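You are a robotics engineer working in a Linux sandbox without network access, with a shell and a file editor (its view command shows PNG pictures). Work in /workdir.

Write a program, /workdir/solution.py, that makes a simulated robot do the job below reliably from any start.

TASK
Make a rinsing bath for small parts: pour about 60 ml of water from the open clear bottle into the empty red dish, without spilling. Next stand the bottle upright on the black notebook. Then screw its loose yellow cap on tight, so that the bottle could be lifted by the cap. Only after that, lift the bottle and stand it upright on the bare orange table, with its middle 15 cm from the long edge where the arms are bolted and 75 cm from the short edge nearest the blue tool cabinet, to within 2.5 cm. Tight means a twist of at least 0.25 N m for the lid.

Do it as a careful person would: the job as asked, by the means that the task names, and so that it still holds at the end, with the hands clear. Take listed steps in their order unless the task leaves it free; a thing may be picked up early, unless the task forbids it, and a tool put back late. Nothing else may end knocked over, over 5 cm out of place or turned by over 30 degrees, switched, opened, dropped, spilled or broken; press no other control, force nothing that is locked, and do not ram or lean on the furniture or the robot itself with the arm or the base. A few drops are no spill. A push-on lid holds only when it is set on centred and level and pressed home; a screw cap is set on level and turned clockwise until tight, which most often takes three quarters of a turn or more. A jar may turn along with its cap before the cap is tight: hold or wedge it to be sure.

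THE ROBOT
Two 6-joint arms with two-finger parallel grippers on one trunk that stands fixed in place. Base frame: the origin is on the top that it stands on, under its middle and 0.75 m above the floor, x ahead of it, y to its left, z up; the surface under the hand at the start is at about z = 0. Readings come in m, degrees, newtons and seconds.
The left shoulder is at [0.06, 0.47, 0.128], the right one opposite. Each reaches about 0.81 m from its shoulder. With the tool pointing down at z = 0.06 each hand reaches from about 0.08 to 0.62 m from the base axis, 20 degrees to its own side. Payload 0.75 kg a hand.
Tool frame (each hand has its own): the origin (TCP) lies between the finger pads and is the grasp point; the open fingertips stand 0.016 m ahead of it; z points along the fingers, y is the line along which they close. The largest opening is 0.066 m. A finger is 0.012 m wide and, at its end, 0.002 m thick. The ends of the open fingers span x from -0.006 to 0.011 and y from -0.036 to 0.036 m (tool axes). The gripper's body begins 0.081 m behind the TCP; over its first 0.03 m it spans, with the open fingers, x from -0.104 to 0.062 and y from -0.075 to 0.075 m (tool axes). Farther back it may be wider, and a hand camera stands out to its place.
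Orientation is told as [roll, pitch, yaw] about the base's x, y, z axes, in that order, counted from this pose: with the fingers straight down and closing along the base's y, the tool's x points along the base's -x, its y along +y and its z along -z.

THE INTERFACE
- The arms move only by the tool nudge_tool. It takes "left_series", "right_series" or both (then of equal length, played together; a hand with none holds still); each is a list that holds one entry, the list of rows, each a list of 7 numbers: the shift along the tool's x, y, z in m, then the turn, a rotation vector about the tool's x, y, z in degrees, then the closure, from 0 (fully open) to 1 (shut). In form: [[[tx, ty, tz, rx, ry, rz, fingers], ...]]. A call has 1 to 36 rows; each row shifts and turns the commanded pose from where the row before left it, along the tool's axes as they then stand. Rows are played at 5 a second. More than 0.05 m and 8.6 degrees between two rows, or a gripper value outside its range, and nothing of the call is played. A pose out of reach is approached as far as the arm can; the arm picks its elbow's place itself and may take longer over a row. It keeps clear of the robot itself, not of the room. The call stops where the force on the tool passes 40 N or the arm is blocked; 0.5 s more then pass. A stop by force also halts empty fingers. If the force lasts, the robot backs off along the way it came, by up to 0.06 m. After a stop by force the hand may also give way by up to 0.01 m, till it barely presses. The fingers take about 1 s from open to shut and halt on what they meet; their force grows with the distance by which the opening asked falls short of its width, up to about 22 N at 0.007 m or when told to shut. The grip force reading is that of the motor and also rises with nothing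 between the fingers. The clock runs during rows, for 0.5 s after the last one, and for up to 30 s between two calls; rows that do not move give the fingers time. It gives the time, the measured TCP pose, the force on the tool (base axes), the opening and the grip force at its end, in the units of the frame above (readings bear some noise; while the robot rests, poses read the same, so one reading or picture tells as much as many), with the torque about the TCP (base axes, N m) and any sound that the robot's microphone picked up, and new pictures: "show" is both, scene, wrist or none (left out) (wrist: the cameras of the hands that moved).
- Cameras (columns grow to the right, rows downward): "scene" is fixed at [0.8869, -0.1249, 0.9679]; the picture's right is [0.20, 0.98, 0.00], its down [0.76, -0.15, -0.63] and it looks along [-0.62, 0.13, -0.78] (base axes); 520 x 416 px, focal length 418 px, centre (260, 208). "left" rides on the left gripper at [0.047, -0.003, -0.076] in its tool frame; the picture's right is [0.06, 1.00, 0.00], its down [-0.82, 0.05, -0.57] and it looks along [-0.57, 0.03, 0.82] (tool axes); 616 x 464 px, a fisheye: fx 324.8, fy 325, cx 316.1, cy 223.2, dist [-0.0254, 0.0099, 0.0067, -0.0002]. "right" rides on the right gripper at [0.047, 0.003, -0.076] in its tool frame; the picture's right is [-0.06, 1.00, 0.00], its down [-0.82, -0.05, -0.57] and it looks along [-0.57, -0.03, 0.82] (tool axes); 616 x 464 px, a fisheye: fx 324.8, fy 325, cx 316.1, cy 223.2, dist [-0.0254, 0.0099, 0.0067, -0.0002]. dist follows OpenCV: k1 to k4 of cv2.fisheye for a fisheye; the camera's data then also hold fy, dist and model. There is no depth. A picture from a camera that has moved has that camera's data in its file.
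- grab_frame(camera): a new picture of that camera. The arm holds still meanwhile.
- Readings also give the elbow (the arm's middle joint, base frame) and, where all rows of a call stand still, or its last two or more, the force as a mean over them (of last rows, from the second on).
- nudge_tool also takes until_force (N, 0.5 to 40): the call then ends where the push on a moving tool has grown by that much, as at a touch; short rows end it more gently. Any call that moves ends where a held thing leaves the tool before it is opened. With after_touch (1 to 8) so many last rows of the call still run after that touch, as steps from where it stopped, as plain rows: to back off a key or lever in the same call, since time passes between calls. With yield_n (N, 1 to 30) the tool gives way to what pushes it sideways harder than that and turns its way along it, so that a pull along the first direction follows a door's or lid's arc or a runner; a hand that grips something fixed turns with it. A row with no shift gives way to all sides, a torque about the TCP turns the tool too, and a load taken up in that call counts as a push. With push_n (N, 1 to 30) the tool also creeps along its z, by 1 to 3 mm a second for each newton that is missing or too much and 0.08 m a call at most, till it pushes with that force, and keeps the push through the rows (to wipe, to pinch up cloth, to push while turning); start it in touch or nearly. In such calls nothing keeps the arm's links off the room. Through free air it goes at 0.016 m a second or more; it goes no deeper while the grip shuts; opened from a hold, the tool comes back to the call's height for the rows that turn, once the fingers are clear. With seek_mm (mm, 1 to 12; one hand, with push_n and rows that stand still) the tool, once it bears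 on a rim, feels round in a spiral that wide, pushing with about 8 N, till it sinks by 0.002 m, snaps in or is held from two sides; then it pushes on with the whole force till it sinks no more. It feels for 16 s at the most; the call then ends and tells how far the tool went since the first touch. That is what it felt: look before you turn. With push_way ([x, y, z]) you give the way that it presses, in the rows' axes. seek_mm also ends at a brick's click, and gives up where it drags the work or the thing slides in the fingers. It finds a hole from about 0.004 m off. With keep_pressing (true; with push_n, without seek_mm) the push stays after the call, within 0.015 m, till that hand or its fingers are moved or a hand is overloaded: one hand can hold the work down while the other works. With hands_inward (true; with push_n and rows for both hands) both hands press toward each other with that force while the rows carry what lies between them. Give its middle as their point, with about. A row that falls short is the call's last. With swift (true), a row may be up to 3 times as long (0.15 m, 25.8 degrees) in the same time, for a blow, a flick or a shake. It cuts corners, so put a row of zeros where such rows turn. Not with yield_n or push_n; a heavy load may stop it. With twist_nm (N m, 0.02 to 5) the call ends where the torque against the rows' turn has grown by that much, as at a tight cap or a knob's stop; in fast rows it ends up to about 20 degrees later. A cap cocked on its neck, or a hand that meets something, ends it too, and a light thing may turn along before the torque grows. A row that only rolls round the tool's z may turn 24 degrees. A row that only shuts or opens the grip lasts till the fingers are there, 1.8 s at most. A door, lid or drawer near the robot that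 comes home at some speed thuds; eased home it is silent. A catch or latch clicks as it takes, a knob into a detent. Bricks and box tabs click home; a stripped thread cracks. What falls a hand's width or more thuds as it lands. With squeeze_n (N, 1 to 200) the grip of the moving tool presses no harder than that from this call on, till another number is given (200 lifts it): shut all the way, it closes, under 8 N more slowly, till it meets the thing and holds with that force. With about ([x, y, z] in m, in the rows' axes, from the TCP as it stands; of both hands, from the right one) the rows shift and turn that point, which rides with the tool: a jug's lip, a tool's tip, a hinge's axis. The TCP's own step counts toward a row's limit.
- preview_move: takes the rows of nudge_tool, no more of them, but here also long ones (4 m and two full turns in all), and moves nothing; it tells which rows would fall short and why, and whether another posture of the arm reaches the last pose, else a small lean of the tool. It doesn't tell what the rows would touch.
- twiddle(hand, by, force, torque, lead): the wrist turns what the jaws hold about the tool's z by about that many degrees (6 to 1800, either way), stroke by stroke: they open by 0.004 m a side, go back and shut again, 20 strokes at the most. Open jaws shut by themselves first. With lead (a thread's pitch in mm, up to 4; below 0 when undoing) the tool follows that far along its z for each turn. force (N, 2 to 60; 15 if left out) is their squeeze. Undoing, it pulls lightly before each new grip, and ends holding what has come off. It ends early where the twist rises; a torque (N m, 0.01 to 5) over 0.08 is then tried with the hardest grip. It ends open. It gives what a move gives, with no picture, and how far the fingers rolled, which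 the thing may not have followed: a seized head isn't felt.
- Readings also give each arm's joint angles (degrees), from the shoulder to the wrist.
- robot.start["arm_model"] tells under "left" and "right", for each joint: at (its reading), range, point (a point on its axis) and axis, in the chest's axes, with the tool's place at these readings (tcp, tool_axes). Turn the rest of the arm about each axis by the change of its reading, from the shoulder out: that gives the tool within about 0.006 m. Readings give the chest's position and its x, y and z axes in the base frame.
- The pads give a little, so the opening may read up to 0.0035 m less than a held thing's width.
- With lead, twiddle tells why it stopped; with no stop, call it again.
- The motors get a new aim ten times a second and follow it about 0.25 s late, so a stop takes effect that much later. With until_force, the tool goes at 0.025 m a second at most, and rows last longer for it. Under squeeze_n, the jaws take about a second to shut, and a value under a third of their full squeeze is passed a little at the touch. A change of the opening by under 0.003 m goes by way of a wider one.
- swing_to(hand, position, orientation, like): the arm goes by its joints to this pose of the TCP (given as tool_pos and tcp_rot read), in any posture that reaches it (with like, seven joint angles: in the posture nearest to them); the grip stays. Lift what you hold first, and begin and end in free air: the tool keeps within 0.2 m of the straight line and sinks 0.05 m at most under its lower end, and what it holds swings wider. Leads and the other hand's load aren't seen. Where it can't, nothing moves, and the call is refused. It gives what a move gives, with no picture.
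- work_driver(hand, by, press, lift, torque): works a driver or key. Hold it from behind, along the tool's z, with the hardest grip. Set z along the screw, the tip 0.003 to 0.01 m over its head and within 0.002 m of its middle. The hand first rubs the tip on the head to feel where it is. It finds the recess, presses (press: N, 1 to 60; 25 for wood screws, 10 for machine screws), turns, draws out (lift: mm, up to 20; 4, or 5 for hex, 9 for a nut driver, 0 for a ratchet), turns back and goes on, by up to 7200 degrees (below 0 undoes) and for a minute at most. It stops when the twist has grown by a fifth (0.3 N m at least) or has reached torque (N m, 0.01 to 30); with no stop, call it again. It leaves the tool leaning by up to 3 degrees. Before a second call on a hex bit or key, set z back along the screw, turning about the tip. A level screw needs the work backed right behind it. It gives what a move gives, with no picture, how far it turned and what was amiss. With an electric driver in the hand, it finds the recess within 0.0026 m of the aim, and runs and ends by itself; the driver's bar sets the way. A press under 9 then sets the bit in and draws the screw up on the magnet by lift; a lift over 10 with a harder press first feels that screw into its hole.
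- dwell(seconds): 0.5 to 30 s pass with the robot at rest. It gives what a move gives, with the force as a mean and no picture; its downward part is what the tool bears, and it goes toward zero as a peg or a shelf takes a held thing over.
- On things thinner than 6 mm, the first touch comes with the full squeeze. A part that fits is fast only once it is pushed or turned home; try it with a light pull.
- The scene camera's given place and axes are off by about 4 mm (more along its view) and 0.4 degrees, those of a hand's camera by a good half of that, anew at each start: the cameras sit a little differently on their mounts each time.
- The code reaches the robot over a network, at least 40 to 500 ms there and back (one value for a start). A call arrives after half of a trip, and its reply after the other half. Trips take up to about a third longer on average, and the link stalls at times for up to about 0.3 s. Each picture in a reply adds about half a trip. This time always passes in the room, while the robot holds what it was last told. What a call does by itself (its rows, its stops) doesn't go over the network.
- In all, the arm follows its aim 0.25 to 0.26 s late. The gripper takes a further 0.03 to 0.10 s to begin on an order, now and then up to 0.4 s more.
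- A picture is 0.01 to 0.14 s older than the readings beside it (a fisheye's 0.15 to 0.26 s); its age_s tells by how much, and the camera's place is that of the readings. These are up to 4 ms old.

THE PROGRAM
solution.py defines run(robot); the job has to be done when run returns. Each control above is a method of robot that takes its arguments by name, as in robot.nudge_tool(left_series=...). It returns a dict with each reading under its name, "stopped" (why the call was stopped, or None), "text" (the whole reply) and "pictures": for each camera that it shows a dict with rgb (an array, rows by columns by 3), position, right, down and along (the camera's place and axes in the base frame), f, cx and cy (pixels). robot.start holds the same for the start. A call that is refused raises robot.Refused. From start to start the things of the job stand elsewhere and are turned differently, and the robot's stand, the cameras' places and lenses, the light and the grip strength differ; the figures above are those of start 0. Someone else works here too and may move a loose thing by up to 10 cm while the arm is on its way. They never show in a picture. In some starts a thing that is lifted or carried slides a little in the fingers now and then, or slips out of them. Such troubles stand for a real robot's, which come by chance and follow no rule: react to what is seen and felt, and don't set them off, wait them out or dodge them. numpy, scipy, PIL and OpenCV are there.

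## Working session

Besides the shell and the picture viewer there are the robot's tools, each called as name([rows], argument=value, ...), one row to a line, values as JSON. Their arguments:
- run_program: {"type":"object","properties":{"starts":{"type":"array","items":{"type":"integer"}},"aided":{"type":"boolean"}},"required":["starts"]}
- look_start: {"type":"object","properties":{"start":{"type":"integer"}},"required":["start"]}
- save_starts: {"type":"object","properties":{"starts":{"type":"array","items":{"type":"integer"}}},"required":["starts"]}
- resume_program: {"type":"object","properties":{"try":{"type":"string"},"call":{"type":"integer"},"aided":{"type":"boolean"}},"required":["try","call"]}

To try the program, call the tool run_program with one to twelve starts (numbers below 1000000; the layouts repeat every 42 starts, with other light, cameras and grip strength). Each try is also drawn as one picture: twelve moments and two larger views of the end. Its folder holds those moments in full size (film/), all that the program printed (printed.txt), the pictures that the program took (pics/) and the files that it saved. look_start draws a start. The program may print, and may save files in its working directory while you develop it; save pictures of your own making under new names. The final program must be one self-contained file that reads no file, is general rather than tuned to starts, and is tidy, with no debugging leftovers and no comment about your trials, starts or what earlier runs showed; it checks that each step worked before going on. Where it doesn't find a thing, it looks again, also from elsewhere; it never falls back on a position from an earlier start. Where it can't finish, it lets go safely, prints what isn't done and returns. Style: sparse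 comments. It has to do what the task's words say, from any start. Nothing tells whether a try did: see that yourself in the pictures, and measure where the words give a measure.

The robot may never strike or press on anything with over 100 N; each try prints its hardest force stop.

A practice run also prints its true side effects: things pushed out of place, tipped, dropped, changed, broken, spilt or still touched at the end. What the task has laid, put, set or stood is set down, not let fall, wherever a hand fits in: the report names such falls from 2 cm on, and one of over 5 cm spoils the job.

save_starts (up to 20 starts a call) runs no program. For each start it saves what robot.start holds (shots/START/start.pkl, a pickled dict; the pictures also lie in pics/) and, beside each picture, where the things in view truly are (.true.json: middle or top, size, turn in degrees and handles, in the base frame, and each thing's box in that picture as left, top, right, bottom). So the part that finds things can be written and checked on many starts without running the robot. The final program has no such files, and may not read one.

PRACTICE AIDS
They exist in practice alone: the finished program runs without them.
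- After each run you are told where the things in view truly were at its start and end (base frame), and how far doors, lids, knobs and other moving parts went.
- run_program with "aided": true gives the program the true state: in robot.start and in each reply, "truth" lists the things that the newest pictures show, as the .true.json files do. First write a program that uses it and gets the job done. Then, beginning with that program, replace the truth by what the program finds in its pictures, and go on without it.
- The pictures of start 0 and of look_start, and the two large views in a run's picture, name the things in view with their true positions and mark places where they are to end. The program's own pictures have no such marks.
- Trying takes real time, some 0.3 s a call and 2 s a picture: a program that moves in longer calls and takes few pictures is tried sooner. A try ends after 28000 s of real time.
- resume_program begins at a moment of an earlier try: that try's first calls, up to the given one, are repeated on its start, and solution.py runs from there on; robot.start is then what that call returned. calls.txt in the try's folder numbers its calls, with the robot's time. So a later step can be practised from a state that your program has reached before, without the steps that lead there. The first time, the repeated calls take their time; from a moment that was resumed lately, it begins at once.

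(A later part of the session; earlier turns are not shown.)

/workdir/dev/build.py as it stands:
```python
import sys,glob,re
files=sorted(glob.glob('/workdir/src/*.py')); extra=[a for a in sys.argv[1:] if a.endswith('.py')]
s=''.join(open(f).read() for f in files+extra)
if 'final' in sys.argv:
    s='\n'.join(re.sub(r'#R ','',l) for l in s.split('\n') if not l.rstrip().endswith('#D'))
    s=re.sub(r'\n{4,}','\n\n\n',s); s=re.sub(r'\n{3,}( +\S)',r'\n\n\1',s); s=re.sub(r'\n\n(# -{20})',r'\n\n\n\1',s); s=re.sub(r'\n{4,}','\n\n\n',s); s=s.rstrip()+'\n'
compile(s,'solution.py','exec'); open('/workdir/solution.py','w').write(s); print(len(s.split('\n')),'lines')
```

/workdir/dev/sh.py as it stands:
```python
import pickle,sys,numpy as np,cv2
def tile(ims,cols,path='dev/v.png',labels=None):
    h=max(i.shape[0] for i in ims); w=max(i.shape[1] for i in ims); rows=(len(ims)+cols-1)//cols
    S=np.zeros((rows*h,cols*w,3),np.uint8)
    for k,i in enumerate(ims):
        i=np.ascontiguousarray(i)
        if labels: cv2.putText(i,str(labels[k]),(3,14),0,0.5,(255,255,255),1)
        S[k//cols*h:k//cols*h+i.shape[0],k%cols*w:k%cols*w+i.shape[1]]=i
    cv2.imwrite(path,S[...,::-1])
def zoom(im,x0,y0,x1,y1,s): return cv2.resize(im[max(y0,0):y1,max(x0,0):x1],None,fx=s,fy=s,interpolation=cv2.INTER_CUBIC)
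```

```bash
cd /workdir; cat src/e_calib.py src/f_job.py
```

```text
# ---------------------------------------------------------------- survey

# Each thing's finder, with the middle and half width of the part of the table that is searched for it.
THINGS = {
    'dish': (find_dish, np.array([0.27, -0.35, DISH_TOP]), 0.24),
    'cap': (find_cap, np.array([0.12, -0.28, 0.0]), 0.2),
    'notebook': (find_book, np.array([0.4, -0.32, BOOK_TOP]), 0.22),
    'bottle': (find_ring, np.array([0.08, -0.18, RING_HEIGHT]), 0.2),
}
JOINT_DOUBT = np.array([0.7, 0.7, 4, 4, 4])


def calibrate(arm, shots):
    """Find the joint offsets and camera mount with which all pictures agree. Gives the things' places."""
    places = {}
    for _ in range(2):
        sightings = []
        for picture, q in shots:
            view = View(picture, *arm.camera(q))
            for name, (find, middle, half) in THINGS.items():
                found = find(view, places[name], 0.12) if name in places else find(view, middle, half)
                if found is not None:
                    sightings.append((name, q, found[:3], (found[:3] - view.c) @ view.R))
        names = sorted({s[0] for s in sightings})
        if len(sightings) < 5:
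            raise Failed('too little of the table is to be seen')

        def misfit(x):
            arm.offset, arm.lift = np.r_[0, x[:5] * JOINT_DOUBT], x[5] * 0.003
            arm.mount = (arm.read_mount[0] + x[6:9] * 0.0015, arm.read_mount[1] @ turn(x[9:12] * 0.2))
            places.update({name: np.r_[xy / 100, THINGS[name][1][2]] for name, xy in zip(names, x[12:].reshape(-1, 2))})
            errors = []
            for name, q, _, measured in sightings:
                c, R = arm.camera(q)
                expected = (places[name] - c) @ R
                error = (expected / norm(expected) - measured / norm(measured)) / 0.004
                error = np.r_[error, (name == 'dish') * (norm(expected) / norm(measured) - 1) / 0.006]
                errors.append(error / (1 + error @ error / 9) ** 0.4)
            return np.concatenate([x[:12]] + errors)

        guess = [np.median([s[2][:2] for s in sightings if s[0] == name], 0) * 100 for name in names]
        r = misfit(least_squares(misfit, np.concatenate([np.zeros(12)] + guess), max_nfev=40).x)  #D
        #R misfit(least_squares(misfit, np.concatenate([np.zeros(12)] + guess), max_nfev=40).x)
        note('calib', arm.offset.round(2), round(arm.lift, 4), r[6:12].round(1), [(s[0][0], round(float(e), 1)) for s, e in zip(sightings, norm(r[12:].reshape(-1, 4)))], places)  #D
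    arm.read(arm.reply)
    arm.goal = arm.sent - arm.trim + arm.offset
    return places



# ---------------------------------------------------------------- the job

VOLUME = 60.0
FROM_LONG_EDGE, FROM_SHORT_EDGE = 0.15, 0.75
TIGHT = 0.25

# Places of the hand for looking: distance and bearing from the shoulder, height, pitch and roll.
LOOKOUTS = [(0.22, 15, 0.33, 103, 0), (0.2, 35, 0.29, 105, 0), (0.33, 25, 0.33, 90, -140), (0.28, 55, 0.35, 100, -60),
            (0.24, 75, 0.33, 100, 60), (0.22, 82, 0.35, 100, 0), (0.2, 100, 0.37, 100, 0)]
CORNER_LOOKOUTS = [(0.33, -95, 0.33, 100, 0), (0.34, -88, 0.28, 92, 0)]
TRAVEL_HEIGHT = 0.3
LANE = 0.175  # the left hand comes in along this x, between the pole and the rover
GRIP_HEIGHT, GRIP_PITCH = 0.1, 15.0
CAP_GRIP = 0.0185
RIM_ABOVE_RING, SEAT_ABOVE_RING = 0.0095, 0.0035
BOTTLE = np.vstack([circle(0.035, z, 24) for z in np.arange(-GRIP_HEIGHT, 0.11, 0.02)])


class Job:
    def __init__(self, robot):
        self.robot = robot
        self.arm, self.eye = Arm(robot, 'right'), Arm(robot, 'left')
        self.places, self.goal = {}, None
        self.held, self.taken_from = None, None
        self.cap_in_hand = None

    # ---- looking

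    def lookout(self, radius, heading, z, down, roll):
        arm = self.arm
        return np.minimum(arm.facing(arm.polar(radius, heading, z), down, roll), arm.range[:, 1] + arm.offset - 2)

    def overlook(self, point):
        arm = self.arm
        far = norm(flat(point - arm.shoulder))
        radius = np.clip(far, 0.2, 0.3)
        down = min(np.degrees(np.arctan2(0.33 - point[2], far - radius)) + 10, 105)
        return self.lookout(radius, bearing(point - arm.shoulder), 0.33, down, 0)

    def look_from(self, q):
        self.arm.follow(self.arm.arc(q))
        return self.arm.look()

    def locate(self, name):
        tag('locate ' + name)  #D
        find, middle, _ = THINGS[name]
        near = self.places.get(name, middle)
        for q in [self.overlook(near)] + [self.lookout(*place) for place in LOOKOUTS]:
            found = find(self.look_from(q), near, 0.2)
            if found is not None and norm(found[:3] - near) > 0.03:
                found = find(self.look_from(self.overlook(found[:3])), found[:3], 0.03)
            if found is not None:
                self.places[name] = found[:3]
                return found
        raise Failed(f'the {name} is not to be seen')

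    def pinpoint(self, fit, guess, rolls):
        """Place of a thing under the hand, from pictures at several rolls. Also trues up the camera's mount."""
        arm, rows, sides = self.arm, [], []
        for angle in rolls:
            arm.follow(arm.roll(angle))
            view = self.look()
            found = fit(view, guess)
            if found is None:
                raise Failed('a thing under the hand went out of sight')
            across = np.linalg.svd((found - view.c)[None])[2][1:]
            rows.append(np.c_[across, -across @ arm.R[:, 1]])
            sides.append(across @ view.c)
        x, misfit = np.linalg.lstsq(np.vstack(rows), np.concatenate(sides), rcond=None)[:2]
        note('pinpoint', x, np.sqrt(misfit))  #D
        if misfit[0] > 0.002 ** 2 or abs(x[2] - guess[2]) > 0.015:
            raise Failed('the pictures of a thing under the hand disagree')
        arm.mount = (arm.mount[0] + [0, x[3], 0], arm.mount[1])
        return x[:3]

    def look(self):
        arm = self.arm
        view = arm.look()
        if self.held == 'cap':
            view.hide(arm.p + (self.cap_in_hand + CAP * [1.04, 1.04, -1]) @ arm.R.T)
        if self.held == 'bottle':
            view.hide(arm.p + BOTTLE @ tool_axes(0, GRIP_PITCH) @ arm.R.T)
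        return view

    def survey(self):
        tag('survey')  #D
        arm, shots = self.arm, []
        for place in CORNER_LOOKOUTS[:1] + LOOKOUTS:
            arm.follow(arm.arc(self.lookout(*place)))
            shots.append(arm.picture())
        self.places = calibrate(arm, shots[1:])
        long = self.table_edge(shots[-2], LOOKOUTS[:3:-1], arm.shoulder + [-0.17, 0.25, 0], 180)
        short = self.table_edge(shots[0], CORNER_LOOKOUTS[::-1], arm.shoulder + [0, -0.5, 0], -90)
        self.goal = np.linalg.solve([long[1], short[1], UP],
                                    [long[0] @ long[1] - FROM_LONG_EDGE, short[0] @ short[1] - FROM_SHORT_EDGE, 0])
        note('goal', self.goal)  #D

    def table_edge(self, shot, lookouts, near, facing):
        edge = find_table_edge(View(shot[0], *self.arm.camera(shot[1])), flat(near), facing)
        for place in lookouts:
            edge = edge or find_table_edge(self.look_from(self.lookout(*place)), flat(near), facing)
        if edge is None:
            raise Failed('an edge of the table is not to be seen')
        return edge

    # ---- the open bottle

    def swing(self, p, R, swing=3.0):
        """Carry the bottle to a pose, keeping it away from the arm's own shoulder."""
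        arm = self.arm
        p0, R0 = arm.aim
        middle = (p0 + p) / 2
        out = flat(middle - arm.shoulder)
        if norm(p - p0) > 0.1 and norm(out) < 0.22:
            middle += out * (0.22 / norm(out) - 1)
        arm.follow(arm.line([(middle, R0 @ turn(turn_of(R0.T @ R) / 2)), (p, R)], 0.015, swing))

    def take_bottle(self):
        arm = self.arm
        ring = self.locate('bottle')
        tag('take bottle')  #D
        foot = ring - UP * RING_HEIGHT
        grasp = arm.sideways(foot + UP * GRIP_HEIGHT, GRIP_PITCH)
        R = arm.pose(grasp)[1]
        heading = bearing(R[:, 2])
        arm.follow(arm.arc(arm.solve(foot - way(heading) * 0.1 + UP * 0.29, tool_axes(heading, 30), grasp)))
        for back, trust in ((0.08, 0.0), (0.0, 0.5)):
            arm.go(foot - way(heading) * back + UP * 0.228, R, step=0.015)
            arm.settle()
            ring = find_ring_from_side(arm.look(), foot + UP * RING_HEIGHT)
            if ring is None:
                raise Failed('the bottle is not where it was seen')
            foot = foot + flat(ring - foot) - way(heading) * (1 - trust) * (way(heading) @ (ring - foot))
        arm.go(foot + UP * 0.15, step=0.008)
        arm.settle()
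        arm.go(foot + UP * GRIP_HEIGHT, step=0.006)
        arm.settle(1, 0.003)
        arm.grip(1)
        if not 0.055 < arm.width < 0.0645:
            raise Failed('the fingers did not close on the bottle')
        self.held, self.taken_from = 'bottle', foot
        arm.look()  #D
        arm.go(foot + UP * (GRIP_HEIGHT + 0.08), step=0.01)
        arm.look()  #D

    def stand_bottle(self, foot):
        tag('stand bottle')  #D
        arm = self.arm
        R = arm.pose(arm.sideways(foot + UP * GRIP_HEIGHT, GRIP_PITCH))[1]
        self.swing(flat(foot) + UP * (GRIP_HEIGHT + 0.085), R)
        arm.go(foot + UP * (GRIP_HEIGHT + 0.045), step=0.01)
        arm.settle()
        arm.look()  #D
        arm.go(foot + UP * (GRIP_HEIGHT + 0.025), step=0.006)
        if not arm.touch_down(0.06):
            raise Failed('the bottle met nothing to stand on')
        arm.go(arm.aim[0] + UP * 0.004)
        self.places['bottle'] = np.r_[arm.p[:2], foot[2] + RING_HEIGHT]
        arm.grip(0)
        self.held = None
        self.back_away()

    def back_away(self):
        """Take the open hand up and away from what stands between or under its fingers."""
        arm = self.arm
        p, R = arm.aim
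        if R[2, 2] > -0.5:
            heading = bearing(R[:, 2])
            arm.go(p - R[:, 2] * 0.06, step=0.008)
            arm.go(flat(p) - way(heading) * 0.09 + UP * TRAVEL_HEIGHT, tool_axes(heading, 35))
        elif p[2] < TRAVEL_HEIGHT - 0.02:
            arm.go(p + UP * 0.02, step=0.008)
            arm.go(flat(p) + UP * (TRAVEL_HEIGHT - 0.015))

    # ---- pouring

    def tilt_over(self, dish, tilts, swing=3.0):
        """Tilt the bottle with its mouth over the dish and its foot clear of the table."""
        heading = bearing(dish - self.arm.shoulder) + 75
        spot = dish - way(heading) * (BOTTLE_HEIGHT - GRIP_HEIGHT + 0.015) + UP * 0.057
        for tilt in tilts:
            self.swing(spot + UP * GRIP_HEIGHT * max(np.cos(np.radians(tilt)) - 0.2, 0),
                       tool_axes(heading, GRIP_PITCH + tilt), swing)

    def watch_dish(self, dish):
        """Bring the left hand's camera up to the dish."""
        eye = self.eye
        for down, distance in ((50, 0.22), (44, 0.24), (38, 0.26), (36, 0.28), (36, 0.31), (36, 0.35), (36, 0.4)):
            heading = -np.degrees(np.arccos(np.clip((dish[0] - LANE) / distance, -0.8, 0.8)))
            R = tool_axes(heading, down)
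            q = eye.solve(dish - way(heading) * distance + UP * 0.58 * distance - R @ eye.mount[0], R, eye.home)
            if eye.margin(q) > 4:
                break
        folded = [np.r_[q[0], eye.home[1:]]] if abs(eye.goal[0] - eye.home[0]) < 20 else []
        eye.follow(eye.arc(*folded, q))

    def stop_watching(self):
        eye = self.eye
        eye.follow(eye.arc(np.r_[eye.goal[0], eye.home[1:]], eye.home))

    def see_dish(self, near):
        view = self.eye.look()
        rim = find_dish(view, near, 0.14, 0.03)
        if rim is None:
            raise Failed('the dish is not to be seen from the left hand')
        return view, rim

    def pour(self):
        arm = self.arm
        dish = self.locate('dish')[:3]
        dish[2] = DISH_TOP
        self.take_bottle()
        tag('pour')  #D
        self.tilt_over(dish, (15, 45, 68))
        arm.settle()
        arm.look()  #D
        self.watch_dish(dish)
        tilt = 79.0
        volume = water_in(*self.see_dish(dish))
        while volume < VOLUME - 5:
            if tilt > 105:
                raise Failed('no water comes')
            self.tilt_over(dish, [tilt], 2)
            arm.wait(3)
            note('TILT', tilt, round(np.degrees(np.arctan2(-arm.R[2, 2], -arm.R[2, 0])) - GRIP_PITCH, 2))  #D
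            self.tilt_over(dish, [tilt - 7], 2)
            arm.wait(4)
            volume = water_in(*self.see_dish(dish))
            note('VOLUME', round(volume, 1))  #D
            tilt += 2.0 if volume < 8 else np.clip((VOLUME - volume) / 22, 0.3, 2)
        arm.look()  #D
        self.tilt_over(dish, (68, 45))
        self.stop_watching()
        self.volume = volume

    # ---- the notebook

    def stand_on_notebook(self):
        arm = self.arm
        book = self.book
        arm.look()  #D
        spots = placed(book, grid([0, 0, 0], [0.008, 0.028, 0], 0.004))
        crowding = np.maximum(spots[:, 1] - self.goal[1] + 0.07, 0) + np.maximum(norm((spots - arm.shoulder)[:, :2]) - 0.42, 0)
        spot = spots[np.argmin(crowding + 0.3 * norm(spots - book[:3]))]
        note('spot', spot, book)  #D
        self.stand_bottle(spot)
        ring = self.locate('bottle')
        if np.any(np.abs((ring - book[:3]) @ Rz(book[5]))[:2] > BOOK_HALF - 0.025):
            raise Failed('the bottle is not well on the notebook')

    # ---- the cap

    def take_cap(self):
        arm = self.arm
        cap = self.locate('cap')
        tag('take cap')  #D
        arm.follow(arm.arc(arm.facing(cap + UP * 0.25), arm.facing(cap + UP * 0.15), arm.facing(cap + UP * 0.07)))
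        arm.settle(1, 0.004)
        cap = find_cap(arm.look(), cap, 0.03)
        if cap is None:
            raise Failed('the cap is not where it was seen')
        cap = self.pinpoint(fit_cap, cap, (70, -70, 0))
        arm.go(cap + UP * (CAP_GRIP + 0.015), step=0.015)
        for _ in range(3):
            arm.steer(cap + UP * CAP_GRIP)
            cap = fit_cap(arm.look(), cap, (0, 1))
            if cap is None:
                raise Failed('the cap is not where it was seen')
            self.cap_in_hand = (cap - arm.p) @ arm.R
            note('cap in hand', self.cap_in_hand)  #D
            if norm(self.cap_in_hand[:2]) < 0.0009:
                break
        arm.grip(1)
        if not 0.027 < arm.width < 0.034:
            raise Failed('the fingers did not close on the cap')
        self.held, self.taken_from = 'cap', cap
        arm.look()  #D
        arm.go(cap + UP * 0.06, step=0.01)
        arm.follow(arm.arc(arm.facing(cap + UP * 0.17), arm.facing(flat(cap) + UP * TRAVEL_HEIGHT)))
        arm.look()  #D

    def seat_cap(self):
        arm, ring = self.arm, self.places['bottle']
        tag('seat cap')  #D
        hover = UP * (0.045 + CAP_GRIP)
        arm.follow(arm.arc(arm.facing(ring + hover, roll=80)))
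        arm.settle(1, 0.004)
        ring = find_ring(self.look(), ring, 0.03)
        if ring is None:
            raise Failed('the bottle is not where it was seen')
        arm.go(ring + hover)
        ring = self.places['bottle'] = self.pinpoint(fit_ring, ring, (80, -40, -160))
        self.cap_in_hand[1] = 0
        for _ in range(4):
            for _ in range(3):
                arm.steer(ring + UP * (RIM_ABOVE_RING + 0.005) - arm.R @ self.cap_in_hand)
                seen = fit_ring(self.look(), ring, (0, 1), 5)
                ring = ring if seen is None else seen
                note('off', np.round((ring - arm.p - arm.R @ self.cap_in_hand) @ arm.R * 1000, 2))  #D
                if norm(flat(ring - arm.p - arm.R @ self.cap_in_hand)) < 0.0006:
                    break
            arm.touch_down(0.02, 0.0015)
            arm.look()  #D
            note('HEIGHT', np.round((arm.p + arm.R @ self.cap_in_hand - ring) * 1000, 1))  #D
            if (arm.p + arm.R @ self.cap_in_hand - ring)[2] < (RIM_ABOVE_RING + SEAT_ABOVE_RING) / 2 - 0.001:
                return
            arm.go(arm.aim[0] + UP * 0.02, step=0.005)
        raise Failed('the cap does not go over the neck')

    def screw_on(self):
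        arm = self.arm
        self.take_cap()
        self.seat_cap()
        tag('screw')  #D
        arm.lean(5)
        for angle in range(-120, 161, 40):
            arm.follow(arm.roll(angle, 5))
            if arm.twist > 0.15:
                break
        arm.look()  #D
        self.places['cap'] = arm.p + arm.R @ self.cap_in_hand
        note('HEIGHT', np.round((self.places['cap'] - self.places['bottle']) * 1000, 1))  #D
        arm.lean(-10)
        arm.grip(0.25)
        self.held = None

    def centre_over_cap(self, height):
        arm, cap = self.arm, self.places['cap']
        for _ in range(4):
            arm.steer(cap + UP * height)
            cap = fit_cap_top(arm.look(), cap)
            if cap is None:
                raise Failed('the cap is not to be seen on the bottle')
            self.places['cap'] = cap
            if norm(flat(cap - arm.p)) < 0.0008:
                break

    def tighten(self):
        """Turn the cap with the fingertips pressed on its top: the same push holds the bottle on the notebook."""
        tag('tighten')  #D
        arm = self.arm
        above = CAP_HEIGHT + FINGERTIP + 0.006
        arm.go(self.places['cap'] + UP * (above + 0.008), step=0.008)
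        arm.follow(arm.roll(-170))
        idle = []
        for angle in (-160, -150, -140):
            arm.follow(arm.roll(angle, 3))
            idle.append(arm.twist)
        self.centre_over_cap(above)
        arm.grip(0.65)
        if not arm.touch_down(0.018):
            raise Failed('the fingers did not meet the cap')
        arm.look()  #D
        twists = []
        for push in [12, 10, 6, 4] + [3] * 4:
            if not arm.lean(push):
                break
            if not arm.play(arm.roll(arm.goal[5] + 24, 3)):
                break
            twists.append(arm.twist - np.mean(idle))
            note('TWIST', round(twists[-1], 3))  #D
            if twists[-1] > TIGHT + 0.07:
                break
        arm.look()  #D
        arm.resync()
        arm.go(arm.p + UP * 0.012, step=0.004)
        arm.grip(0.25)
        if max(twists, default=0) < TIGHT + 0.03:
            raise Failed('the cap is not tight')

    # ---- the closed bottle

    def carry(self):
        tag('carry')  #D
        arm = self.arm
        arm.go(self.places['cap'] + UP * 0.045, step=0.008)
        arm.follow(arm.roll(0))
        self.centre_over_cap(0.035)
        cap = self.places['cap']
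        arm.go(cap + UP * 0.006, step=0.006)
        arm.grip(1)
        if not 0.027 < arm.width < 0.035:
            raise Failed('the fingers did not close on the cap')
        hang = arm.p[2] - BOOK_TOP
        self.held = 'closed bottle'
        arm.look()  #D
        arm.go(flat(cap) + UP * (hang + 0.075), step=0.008)
        arm.look()  #D
        over = self.goal + UP * (hang + 0.07)
        self.swing(over, arm.pose(arm.facing(over))[1])
        arm.settle()
        arm.look()  #D
        arm.go(self.goal + UP * (hang + 0.015), step=0.008)
        if not arm.touch_down(0.04):
            raise Failed('the bottle met nothing to stand on')
        arm.go(arm.aim[0] + UP * 0.004)
        arm.grip(0)
        self.held = None
        self.back_away()
        arm.look()  #D

    def finish(self):
        self.arm.follow(self.arm.arc(self.arm.home))


def run(robot):
    job = Job(robot)
    try:
        job.survey()
        job.book = job.locate('notebook')
        job.pour()
        job.stand_on_notebook()
        job.screw_on()
        job.tighten()
        job.carry()
        job.finish()
        print('ok', round(job.volume))
    except Failed as e:
        job.arm.look()
        print('FAILED', TAG, e)
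```

```bash
cd /workdir; python dev/build.py; cat dev/pics.py dev/ed.py; sed -n 1,80p dev/lab.py; nproc
```

```text
1090 lines
"""pics.py run_dir(s) -t tag -i idx,idx -s scale -c cols -z x0,y0,x1,y1"""
from lab import *
import argparse
P=argparse.ArgumentParser(); P.add_argument('dirs',nargs='+'); P.add_argument('-t'); P.add_argument('-i'); P.add_argument('-s',type=float,default=0.5); P.add_argument('-c',type=int,default=4); P.add_argument('-z'); P.add_argument('--side'); A=P.parse_args()
ims=[];lb=[]
for d in A.dirs:
    L=list(enumerate(load(f'runs/{d}/log.pkl')))
    if A.t: L=[e for e in L if e[1]['tag'] in A.t.split(',')]
    if A.side: L=[e for e in L if e[1]['side']==A.side]
    if A.i: L=[L[int(i)] for i in A.i.split(',') if -len(L)<=int(i)<len(L)]
    for i,e in L:
        z=[int(x) for x in A.z.split(',')] if A.z else [0,0,616,464]
        ims.append(zoom(e['pic']['rgb'],*z,A.s)); lb.append(f"{d.split('start')[1]}:{i} {e['tag']}")
tile(ims,A.c,labels=lb)
def sub(f,a,b):
    f='/workdir/'+f; s=open(f).read(); assert s.count(a)>=1,(f,a); open(f,'w').write(s.replace(a,b,1))
import pickle,sys,glob,numpy as np,cv2,time
sys.path.insert(0,'/workdir/dev')
from sh import tile,zoom
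exec(''.join(open(f).read() for f in sorted(glob.glob('/workdir/src/*.py'))))
def picR(pic): return Rotation.from_matrix(np.array([pic['right'],pic['down'],pic['along']],float).T).as_matrix()
def rawview(pic,op=True): return View(pic,np.array(pic['position'],float),picR(pic))
def oldview(e,op=True):
    pic=e['pic']; d=e['d']; p=np.array(d['right_tool_pos']); R=Rotation.from_euler('xyz',d['right_tcp_rot'],degrees=True).as_matrix()@np.diag([-1.,1,-1])
    return View(pic,e['p']+e['R']@(R.T@(np.array(pic['position'])-p)),e['R']@R.T@picR(pic),d['right_width'])
def draw(v,curves,s=3,pad=15):
    uv=np.vstack([v.project(c) for c in curves]); x0,y0=np.maximum(uv.min(0).astype(int)-pad,0); x1,y1=uv.max(0).astype(int)+pad
    im=zoom(v.img.astype(np.uint8),x0,y0,x1,y1,s)
    for k,c in enumerate(curves):
        for p in (v.project(c)-[x0,y0]+0.5)*s-0.5: cv2.circle(im,(int(round(p[0])),int(round(p[1]))),1,[(0,255,0),(0,255,255),(255,255,255),(255,0,255)][k%4],-1)
    return im
def load(path):
    out=[]
    with open(path,'rb') as f:
        while True:
            try: out.append(pickle.load(f))
            except EOFError: return out
def note(*a):
    if VERB: print(*a)
VERB=False
import lab as _lab
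def verbose(v=True):
    global VERB; VERB=v
class Fake:
    def __init__(s,start): s.start=start
def start_of(n): return pickle.load(open(f'/workdir/shots/{n}/start.pkl','rb'))
def logview(e): return View(e['pic'],*e['cam'],e.get('width',0.066))
def truth_of(L): return {t['name']:t for e in L for t in (e['truth'] or [])}
2
```

run_program(starts=[0,1,7], aided=true)

```text
start 0: the program ran to its end; ended at 289 s after 115 calls; force stops 0; side effects: water tipped; water is still touched; picture: runs/024_start0/film.png
truly, at the start (base frame, m): water bottle middle [0.052, -0.217, 0.107], turned 144.0 degrees; red parts dish middle [0.252, -0.325, 0.023], turned -112.0 degrees; notebook middle [0.454, -0.299, 0.013], turned 166.0 degrees; table front strip top [0.04, 0.15, 0.0], turned -90.0 degrees; front port wheel middle [0.455, 0.376, 0.144], turned to -0.0 degrees (shut 0.0, open 360.0); mouse cord middle [0.387, 0.45, 0.006]; mouse scroll wheel middle [0.365, 0.244, 0.025], turned to 0.0 degrees (shut 0.0, open 360.0); rear port wheel middle [0.404, -0.09, 0.178], turned to -0.0 degrees (shut 0.0, open 360.0); lid middle [0.08, -0.3, 0.007], turned -90.0 degrees; pendant reverse key middle [0.306, 0.741, 0.033], slid to -0.0 (shut 0.0, open 0.002); pliers middle [0.29, -0.678, 0.008], turned -10.0 degrees; computer mouse middle [0.357, 0.213, 0.019], turned -106.0 degrees; small cutting mat middle [0.49, -0.276, 0.005], turned -89.0 degrees; pendant power knob middle [0.258, 0.764, 0.037], turned to 0.0 degrees (shut 0.0, open 90.0); pendant spin key middle [0.302, 0.77, 0.033], slid to -0.0 (shut 0.0, open 0.002); deck screw middle [0.609, 0.173, 0.347], turned -90.0 degrees
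truly, at the end (base frame, m): water bottle middle [0.301, -0.44, 0.104], turned 139.0 degrees; red parts dish middle [0.252, -0.325, 0.023], turned -112.0 degrees; notebook middle [0.454, -0.299, 0.013], turned 166.0 degrees; table front strip top [0.04, 0.15, 0.0], turned -90.0 degrees; lid middle [0.08, -0.3, 0.007], turned -90.0 degrees; rear port wheel middle [0.404, -0.09, 0.178], turned to -0.0 degrees (shut 0.0, open 360.0); pliers middle [0.29, -0.678, 0.008], turned -10.0 degrees; small cutting mat middle [0.49, -0.276, 0.005], turned -89.0 degrees; marker pen middle [0.27, -0.755, 0.009], turned -6.0 degrees; short cross screwdriver middle [0.696, -0.527, 0.017], turned -3.0 degrees; battery pack middle [0.47, -0.77, 0.024], turned -80.0 degrees; large cutting mat middle [0.625, -0.259, 0.002], turned -89.0 degrees; medium flat screwdriver middle [0.71, -0.557, 0.017], turned -3.0 degrees; insulating tape middle [0.25, -0.83, 0.01], turned -90.0 degrees; red wire spool middle [0.617, -0.097, 0.046], turned -90.0 degrees; computer mouse middle [0.357, 0.213, 0.019], turned -106.0 degrees
truly, parts that move: front port wheel turns from 0 (shut) to 360 (open) degrees: -0 at the start, -0 to -0 on the way, -0 at the end; mouse scroll wheel turns from 0 (shut) to 360 (open) degrees: 0 at the start, 0 to 0 on the way, 0 at the end; rear port wheel turns from 0 (shut) to 360 (open) degrees: -0 at the start, -0 to -0 on the way, -0 at the end; pendant reverse key slides from 0 (shut) to 2 (open) mm: -0 at the start, -0 to -0 on the way, -0 at the end; pendant power knob turns from 0 (shut) to 90 (open) degrees: 0 at the start, 0 to 0 on the way, 0 at the end; pendant spin key slides from 0 (shut) to 2 (open) mm: -0 at the start, -0 to -0 on the way, -0 at the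 end; pendant forward key slides from 0 (shut) to 2 (open) mm: -0 at the start, -0 to -0 on the way, -0 at the end
FAILED ['pour'] no water comes

start 1: the program ran to its end; ended at 344 s after 194 calls; force stops 0; side effects: none; picture: runs/024_start1/film.png
truly, at the start (base frame, m): water bottle middle [0.051, -0.126, 0.107], turned 157.0 degrees; red parts dish middle [0.252, -0.379, 0.023], turned -157.0 degrees; notebook middle [0.308, -0.24, 0.013], turned 180.0 degrees; table front strip top [-0.01, 0.2, 0.0], turned -90.0 degrees; front port wheel middle [0.405, 0.426, 0.144], turned to -0.0 degrees (shut 0.0, open 360.0); mouse cord middle [0.337, 0.5, 0.006]; mouse scroll wheel middle [0.316, 0.294, 0.025], turned to 0.0 degrees (shut 0.0, open 360.0); computer mouse middle [0.307, 0.263, 0.019], turned -106.0 degrees; short cross screwdriver middle [0.646, -0.477, 0.017], turned -3.0 degrees; pliers middle [0.239, -0.628, 0.008], turned -10.0 degrees; medium flat screwdriver middle [0.659, -0.507, 0.017], turned -3.0 degrees; small cutting mat middle [0.44, -0.226, 0.005], turned -89.0 degrees; battery pack middle [0.42, -0.72, 0.024], turned -80.0 degrees; marker pen middle [0.22, -0.705, 0.009], turned -6.0 degrees; rear port wheel middle [0.354, -0.04, 0.178], turned to -0.0 degrees (shut 0.0, open 360.0); spool half middle [0.481, 0.235, 0.015], turned -90.0 degrees
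truly, at the end (base frame, m): water bottle middle [0.314, -0.265, 0.125], turned 43.0 degrees; red parts dish middle [0.252, -0.379, 0.023], turned -157.0 degrees; notebook middle [0.308, -0.24, 0.013], turned 180.0 degrees; table front strip top [-0.01, 0.2, 0.0], turned -90.0 degrees; lid middle [0.314, -0.265, 0.229], turned 52.0 degrees; front port wheel middle [0.405, 0.426, 0.144], turned to -0.0 degrees (shut 0.0, open 360.0); rear port wheel middle [0.354, -0.04, 0.178], turned to -0.0 degrees (shut 0.0, open 360.0); small cutting mat middle [0.44, -0.226, 0.005], turned -89.0 degrees; mouse cord middle [0.337, 0.5, 0.006]; large cutting mat middle [0.575, -0.209, 0.002], turned -89.0 degrees; computer mouse middle [0.307, 0.263, 0.019], turned -106.0 degrees; red wire spool middle [0.567, -0.047, 0.046], turned -90.0 degrees; deck screw middle [0.56, 0.038, 0.347], turned -90.0 degrees; short cross screwdriver middle [0.646, -0.477, 0.017], turned -3.0 degrees; spool half middle [0.481, 0.235, 0.015], turned -90.0 degrees; medium flat screwdriver middle [0.659, -0.507, 0.017], turned -3.0 degrees
truly, parts that move: front port wheel turns from 0 (shut) to 360 (open) degrees: -0 at the start, -0 to -0 on the way, -0 at the end; mouse scroll wheel turns from 0 (shut) to 360 (open) degrees: 0 at the start, 0 to 0 on the way, 0 at the end; rear port wheel turns from 0 (shut) to 360 (open) degrees: -0 at the start, -0 to -0 on the way, -0 at the end; pendant reverse key slides from 0 (shut) to 2 (open) mm: -0 at the start, -0 to -0 on the way, -0 at the end; red stop button slides from 0 (shut) to 6 (open) mm: 0 at the start, 0 to 0 on the way, 0 at the end
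FAILED ['tighten'] the cap is not to be seen on the bottle

start 7: the program ran to its end; ended at 312 s after 189 calls; force stops 0; side effects: none; picture: runs/024_start7/film.png
truly, at the start (base frame, m): water bottle middle [0.083, -0.105, 0.107], turned 88.0 degrees; red parts dish middle [0.26, -0.427, 0.023], turned -56.0 degrees; notebook middle [0.46, -0.406, 0.013], turned -50.0 degrees; table front strip top [0.04, 0.15, 0.0], turned -90.0 degrees; front port wheel middle [0.455, 0.376, 0.144], turned to -0.0 degrees (shut 0.0, open 360.0); mouse cord middle [0.387, 0.45, 0.006]; pliers middle [0.289, -0.678, 0.008], turned -10.0 degrees; mouse scroll wheel middle [0.365, 0.244, 0.025], turned to 0.0 degrees (shut 0.0, open 360.0); green wire spool middle [0.572, 0.375, 0.056], turned -90.0 degrees; pendant reverse key middle [0.306, 0.741, 0.033], slid to -0.0 (shut 0.0, open 0.002); computer mouse middle [0.357, 0.213, 0.019], turned -106.0 degrees; small cutting mat middle [0.49, -0.276, 0.005], turned -89.0 degrees; pendant power knob middle [0.259, 0.764, 0.037], turned to 0.0 degrees (shut 0.0, open 90.0); marker pen middle [0.27, -0.755, 0.009], turned -6.0 degrees; rear port wheel middle [0.404, -0.09, 0.178], turned to -0.0 degrees (shut 0.0, open 360.0); pendant spin key middle [0.302, 0.77, 0.033], slid to -0.0 (shut 0.0, open 0.002)
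truly, at the end (base frame, m): water bottle middle [0.467, -0.42, 0.125], turned 179.0 degrees; red parts dish middle [0.26, -0.427, 0.023], turned -56.0 degrees; notebook middle [0.46, -0.406, 0.013], turned -50.0 degrees; table front strip top [0.04, 0.15, 0.0], turned -90.0 degrees; lid middle [0.467, -0.42, 0.231], turned 36.0 degrees; front port wheel middle [0.455, 0.376, 0.144], turned to -0.0 degrees (shut 0.0, open 360.0); small cutting mat middle [0.49, -0.276, 0.005], turned -89.0 degrees; short cross screwdriver middle [0.696, -0.527, 0.017], turned -3.0 degrees; mouse cord middle [0.387, 0.45, 0.006]; rear port wheel middle [0.404, -0.09, 0.178], turned to -0.0 degrees (shut 0.0, open 360.0); large cutting mat middle [0.625, -0.259, 0.002], turned -89.0 degrees; medium flat screwdriver middle [0.709, -0.557, 0.017], turned -3.0 degrees; green wire spool middle [0.572, 0.375, 0.056], turned -90.0 degrees; computer mouse middle [0.357, 0.213, 0.019], turned -106.0 degrees; red wire spool middle [0.617, -0.097, 0.046], turned -90.0 degrees; pliers middle [0.289, -0.678, 0.008], turned -10.0 degrees
truly, parts that move: front port wheel turns from 0 (shut) to 360 (open) degrees: -0 at the start, -0 to -0 on the way, -0 at the end; mouse scroll wheel turns from 0 (shut) to 360 (open) degrees: 0 at the start, 0 to 0 on the way, 0 at the end; pendant reverse key slides from 0 (shut) to 2 (open) mm: -0 at the start, -0 to -0 on the way, -0 at the end; pendant power knob turns from 0 (shut) to 90 (open) degrees: 0 at the start, 0 to 0 on the way, 0 at the end; rear port wheel turns from 0 (shut) to 360 (open) degrees: -0 at the start, -0 to -0 on the way, -0 at the end; pendant spin key slides from 0 (shut) to 2 (open) mm: -0 at the start, -0 to -0 on the way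, -0 at the end; pendant forward key slides from 0 (shut) to 2 (open) mm: -0 at the start, -0 to -0 on the way, -0 at the end
FAILED ['tighten'] the cap is not to be seen on the bottle
```

```bash
cd /workdir; sed -n '/== take bottle/,$p' runs/024_start0/notes.txt | cut -c1-220 | head -90; python dev/pics.py 024_start0 -t "take bottle,pour" -s 0.5 -c 4
```

```text
== take bottle
  . 17 r t 52.0 p [ 0.115  -0.2885  0.2884] e [-1.9 -0.5  1.6] [ 1.1  0.1 -0.3] q [  18.6  -33.2  127.2   55.2  107.4 -105.4] F [9.7, 1.3, 4.0] Tz 0.3 w 0.0659 0.1 
  . 5 r t 53.9 p [ 0.1001 -0.2743  0.2289] e [-0.7 -0.2 -0.9] [ 0.3  1.  -0.2] q [  18.1  -27.1  144.7   63.5  101.7 -123.8] F [1.2, -3.4, 6.3] Tz 0.35 w 0.0659 0.1 
  . 1 r t 55.1 p [ 0.0985 -0.2741  0.2276] e [ 0.9 -0.4  0.4] [ 0.   0.2 -0. ] q [  18.1  -27.   145.4   63.9  101.7 -124. ] F [-0.6, -0.3, 5.6] Tz 0.31 w 0.0659 0.1 
  pic 11 right ('bottle', [0.052, -0.217, 0.107], 144.0, 0) ('lid', [0.08, -0.3, 0.007], -90.0, 0)
    ring side [ 0.0454 -0.2172  0.2008] [-1.3222 -0.425  -2.7364] [9.9 6.3]
  . 6 r t 58.2 p [ 0.0467 -0.2159  0.2222] e [-2.2 -0.4  5.8] [ 0.9 -0.5 -0.1] q [  43.8  -29.5  148.1   76.4   80.7 -115.6] F [10.8, 4.7, -0.3] Tz 0.42 w 0.0659 0.0 
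  . 1 r t 59.4 p [ 0.0442 -0.2168  0.2273] e [0.3 0.6 0.7] [ 0.2 -0.   0.3] q [  44.1  -31.3  148.2   76.8   80.3 -114.7] F [9.5, 4.6, -0.4] Tz 0.41 w 0.0659 0.1 
  pic 12 right ('bottle', [0.052, -0.217, 0.107], 144.0, 0) ('lid', [0.08, -0.3, 0.007], -90.0, 0)
    ring side [ 0.0454 -0.2182  0.2015] [-1.9787  0.5917 -1.979 ] [8.7 7.5]
  . 10 r t 63.0 p [ 0.0439 -0.2184  0.1557] e [ 0.8  0.9 -5.7] [-0.7  0.7  0.4] q [  43.7  -18.6  157.    80.5   76.1 -137.1] F [1.2, 0.3, 6.2] Tz 0.2 w 0.0659 0.1 
  . 1 r t 64.2 p [ 0.0449 -0.2176  0.1477] e [-0.3  0.1  2.3] [ 0.1 -0.   0.2] q [  43.7  -16.1  157.1   80.6   75.9 -138.7] F [0.0, -3.5, 4.4] Tz 0.21 w 0.0659 0.0 
  . 1 r t 65.4 p [ 0.0452 -0.2176  0.1471] e [-0.5  0.1  2.9] [ 0.7 -0.5  0.3] q [  43.7  -15.8  157.    80.5   76.  -138.1] F [-3.2, -1.1, -3.6] Tz -0.09 w 0.0659 0.0 
  . 9 r t 68.1 p [ 0.046  -0.2162  0.1023] e [-1.3 -1.3 -2.3] [-0.1  0.1 -0.2] q [  43.8   -2.   159.1   84.1   74.  -155.3] F [2.3, 1.1, 6.7] Tz 0.26 w 0.0659 0.0 
  . 1 r t 70.0 p [ 0.0463 -0.216   0.1014] e [-1.6 -1.5 -1.4] [-0.2 -0.   0.1] q [  43.7   -1.7  159.3   84.5   74.  -155.8] F [0.4, 0.1, 5.5] Tz 0.09 w 0.0596 21.4 
  pic 13 right ('bottle', [0.053, -0.216, 0.107], 143.0, 0) ('lid', [0.08, -0.3, 0.007], -90.0, 0)
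  . 8 r t 73.2 p [ 0.0452 -0.2175  0.1703] e [-0.5 -0.   9.7] [ 1.8 -1.   0.3] q [  43.8  -21.5  154.6   78.5   77.2 -128.8] F [0.5, 2.5, -14.2] Tz -0.39 w 0.0596 21.6 
  pic 14 right ('bottle', [0.053, -0.217, 0.176], 143.0, 2) ('lid', [0.08, -0.3, 0.007], -90.0, 0)
== pour
  . 24 r t 79.8 p [ 0.2938 -0.4368  0.1723] e [ 1.3 -3.8  2.3] [-1.1 -0.4 -0.1] q [ -22.7    2.8  118.6   39.2  104.6 -141. ] F [-9.5, 7.5, -4.6] Tz -0.33 w 0.0596 21.5 
  . 10 r t 82.7 p [ 0.2955 -0.438   0.1428] e [-0.4 -2.6  5.9] [-1.6 -1.9 -0.3] q [ -12.9   -8.3  122.4   24.7   85.5 -131. ] F [12.4, -4.3, -2.4] Tz 0.11 w 0.0596 21.5 
  . 8 r t 85.3 p [ 0.2944 -0.4371  0.1081] e [ 0.7 -3.6  7.3] [-1.1 -2.4  0.2] q [   1.5  -14.6  129.9    8.2   67.7 -113.8] F [12.9, -0.4, -2.4] Tz 0.03 w 0.0593 21.5 
  . 1 r t 86.5 p [ 0.2946 -0.4403  0.1155] e [ 0.5 -0.4 -0. ] [ 0.5  0.  -0.3] q [   2.1  -16.9  130.2    6.4   67.2 -113. ] F [12.5, -1.1, -2.1] Tz 0.01 w 0.0593 21.4 
  pic 15 right ('bottle', [0.303, -0.441, 0.121], 130.0, 39) ('lid', [0.08, -0.3, 0.007], -90.0, 0)
  . 30 l t 94.4 p [ 0.2005 -0.1897  0.1299] e [ 3.6 -3.5 10.6] [-1.6  0.1  0.2] q [-79.5  44.2  48.8   6.8  49.  -10. ] F [-5.0, 24.1, -2.2] Tz 0.05 w 0.0658 0.2 
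  pic 16 left ('bottle', [0.302, -0.441, 0.121], 130.0, 39) ('lid', [0.08, -0.3, 0.007], -90.0, 0)
    dish search [ 0.23   -0.3013  0.059 ] 0.26
    dish [ 0.245  -0.3343  0.049  -1.8327 -0.3864  0.    ] 0.94 0.99
    water [-33.05] [1.77]
  . 6 r t 97.5 p [ 0.2962 -0.4403  0.0997] e [-1.1 -0.3 -1.7] [-0.   0.2  0.2] q [ 10.4 -17.7 134.   -4.4  60.4 -99.8] F [11.8, 0.6, -1.5] Tz -0.08 w 0.0593 22.0 
TILT 79.0 79.14
  . 4 r t 103.2 p [ 0.2927 -0.4404  0.1072] e [ 2.4 -0.2  1.7] [ 0.7  0.3 -0.4] q [   5.4  -17.8  132.5    2.4   63.9 -108.4] F [-1.9, 1.2, -11.6] Tz -0.01 w 0.0593 21.3 
  pic 17 left ('bottle', [0.302, -0.441, 0.114], 131.0, 42) ('lid', [0.08, -0.3, 0.007], -90.0, 0)
    dish search [ 0.23   -0.3013  0.059 ] 0.26
    dish [ 0.2449 -0.3344  0.0489 -1.7899 -0.3757  0.    ] 0.93 1.0
    water [-32.66] [2.6]
VOLUME 0.0
  . 6 r t 111.3 p [ 0.2952 -0.4405  0.099 ] e [-0.1 -0.2 -1. ] [0.2 0.2 0.2] q [ 12.3 -18.  134.6  -6.9  60.1 -96.8] F [12.3, 1.1, -1.5] Tz -0.08 w 0.0593 21.1 
TILT 81.0 81.35
  . 4 r t 117.1 p [ 0.2919 -0.4409  0.1047] e [3.2 0.2 0.9] [ 0.6  0.4 -0.2] q [   6.9  -18.3  133.4    0.3   62.7 -105.9] F [-1.7, 0.5, -11.5] Tz 0.0 w 0.0593 21.1 
  pic 18 left ('bottle', [0.301, -0.442, 0.111], 131.0, 44) ('lid', [0.08, -0.3, 0.007], -90.0, 0)
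    dish search [ 0.23   -0.3013  0.059 ] 0.26
    dish [ 0.2447 -0.3341  0.049  -1.7852 -0.3719  0.    ] 0.9 1.0
    water [-33.14] [1.43]
VOLUME 0.0
  . 6 r t 125.2 p [ 0.2945 -0.4406  0.0992] e [ 0.6 -0.  -1.2] [0.3 0.3 0.2] q [ 14.1 -18.4 135.1  -9.3  59.9 -93.9] F [12.7, 2.7, -2.5] Tz -0.07 w 0.0593 21.7 
TILT 83.0 83.47
  . 4 r t 131.0 p [ 0.2921 -0.4414  0.102 ] e [3.  0.7 0.2] [ 0.7  0.7 -0.4] q [   8.5  -18.5  134.2   -1.9   61.3 -103.5] F [-3.3, 0.8, -10.5] Tz 0.02 w 0.0593 21.2 
  pic 19 left ('bottle', [0.301, -0.442, 0.109], 132.0, 46) ('lid', [0.08, -0.3, 0.007], -90.0, 0)
    dish search [ 0.224  -0.2953  0.065 ] 0.27
    dish [ 0.2447 -0.3343  0.049  -1.7896 -0.3871  0.    ] 0.9 0.98
    water [-32.83] [2.84]
VOLUME 0.0
  . 6 r t 139.0 p [ 0.2952 -0.44    0.1002] e [-0.  -0.7 -2.2] [ 0.1  0.4 -0. ] q [ 15.8 -18.5 135.3 -11.5  59.9 -91.4] F [10.7, 1.6, -3.5] Tz 0.0 w 0.0593 21.4 
TILT 85.0 85.36
  . 4 r t 144.7 p [ 0.2926 -0.4406  0.0994] e [ 2.5 -0.  -0.6] [ 0.8  1.1 -0.3] q [  10.5  -18.7  135.    -4.4   60.  -100.3] F [-5.4, -0.1, -10.3] Tz 0.03 w 0.0593 21.5 
  pic 20 left ('bottle', [0.302, -0.441, 0.106], 132.0, 48) ('lid', [0.08, -0.3, 0.007], -90.0, 0)
    dish search [ 0.224  -0.2953  0.065 ] 0.27
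    dish [ 0.2448 -0.3341  0.0489 -1.8526 -0.3462  0.    ] 0.89 0.97
    water [-32.61] [2.48]
VOLUME 0.0
  . 6 r t 152.8 p [ 0.296  -0.44    0.1007] e [-0.9 -0.7 -2.7] [0.1 0.8 0.2] q [ 17.5 -18.7 135.6 -13.9  59.7 -88.3] F [10.2, 2.2, -2.2] Tz -0.07 w 0.0593 21.8 
TILT 87.0 87.49
  . 4 r t 158.5 p [ 0.2927 -0.4402  0.0987] e [ 2.4 -0.5 -0.7] [ 0.4  0.9 -0.1] q [ 11.9 -18.8 135.3  -6.2  59.7 -97.6] F [-5.2, -0.6, -10.2] Tz 0.06 w 0.0593 21.7 
  pic 21 left ('bottle', [0.302, -0.44, 0.105], 132.0, 49) ('lid', [0.08, -0.3, 0.007], -90.0, 0)
    dish search [ 0.224  -0.3013  0.059 ] 0.27
    dish [ 0.2444 -0.3339  0.0489 -1.8279 -0.4119  0.    ] 0.89 0.98
    water [-32.69] [2.9]
VOLUME 0.0
  . 6 r t 166.4 p [ 0.2955 -0.44    0.1009] e [-0.4 -0.6 -2.9] [0.2 0.9 0.1] q [ 19.3 -18.8 136.  -16.4  59.8 -85.3] F [8.1, 2.4, -1.2] Tz -0.14 w 0.0593 21.5 
TILT 89.0 89.61
  . 4 r t 172.2 p [ 0.2923 -0.4405  0.0982] e [ 2.8 -0.2 -0.2] [ 0.7  0.7 -0.5] q [ 13.8 -18.9 135.7  -8.8  59.5 -95.1] F [-4.1, 0.1, -11.2] Tz 0.08 w 0.0593 20.9 
  pic 22 left ('bottle', [0.302, -0.44, 0.105], 134.0, 51) ('lid', [0.08, -0.3, 0.007], -90.0, 0)
    dish search [ 0.224  -0.3013  0.059 ] 0.28
    dish [ 0.2443 -0.3338  0.049  -1.7272 -0.3721  0.    ] 0.88 0.98
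    water [-32.67] [3.26]
VOLUME 0.0
  . 6 r t 180.3 p [ 0.2965 -0.4391  0.1019] e [-1.4 -1.6 -3.9] [-0.5  1.1 -0.2] q [ 20.7 -18.9 136.2 -18.1  59.7 -83.4] F [7.6, 1.9, -1.0] Tz -0.01 w 0.0593 21.5 
TILT 91.0 91.09
  . 4 r t 186.1 p [ 0.2906 -0.4409  0.0972] e [4.6 0.2 0.8] [ 0.7  0.4 -0.3] q [ 15.5 -19.  136.2 -11.   59.6 -92. ] F [-0.6, -0.1, -8.2] Tz -0.05 w 0.0593 21.5 
  pic 23 left ('bottle', [0.301, -0.44, 0.105], 134.0, 52) ('lid', [0.08, -0.3, 0.007], -90.0, 0)
    dish search [ 0.224  -0.3013  0.059 ] 0.28
    dish [ 0.2447 -0.3339  0.049  -1.7484 -0.4056  0.    ] 0.88 1.0
    water [-32.36] [4.01]
VOLUME -12.6
  . 6 r t 194.1 p [ 0.2966 -0.4382  0.1034] e [-1.5 -2.5 -5.4] [-0.6  1.3 -0.2] q [ 22.6 -19.  136.3 -20.4  60.2 -80.3] F [4.5, 0.1, -2.1] Tz 0.11 w 0.0593 21.6 
TILT 93.0 93.22
  . 4 r t 199.9 p [ 0.2922 -0.4405  0.0986] e [ 2.9 -0.2 -0.6] [ 0.6  0.6 -0.4] q [ 17.2 -19.  136.2 -13.3  59.6 -89.3] F [-3.8, 0.2, -8.6] Tz 0.05 w 0.0593 21.5 
  pic 24 left ('bottle', [0.301, -0.44, 0.105], 135.0, 54) ('lid', [0.08, -0.3, 0.007], -90.0, 0)
    dish search [ 0.224  -0.3013  0.059 ] 0.27
```

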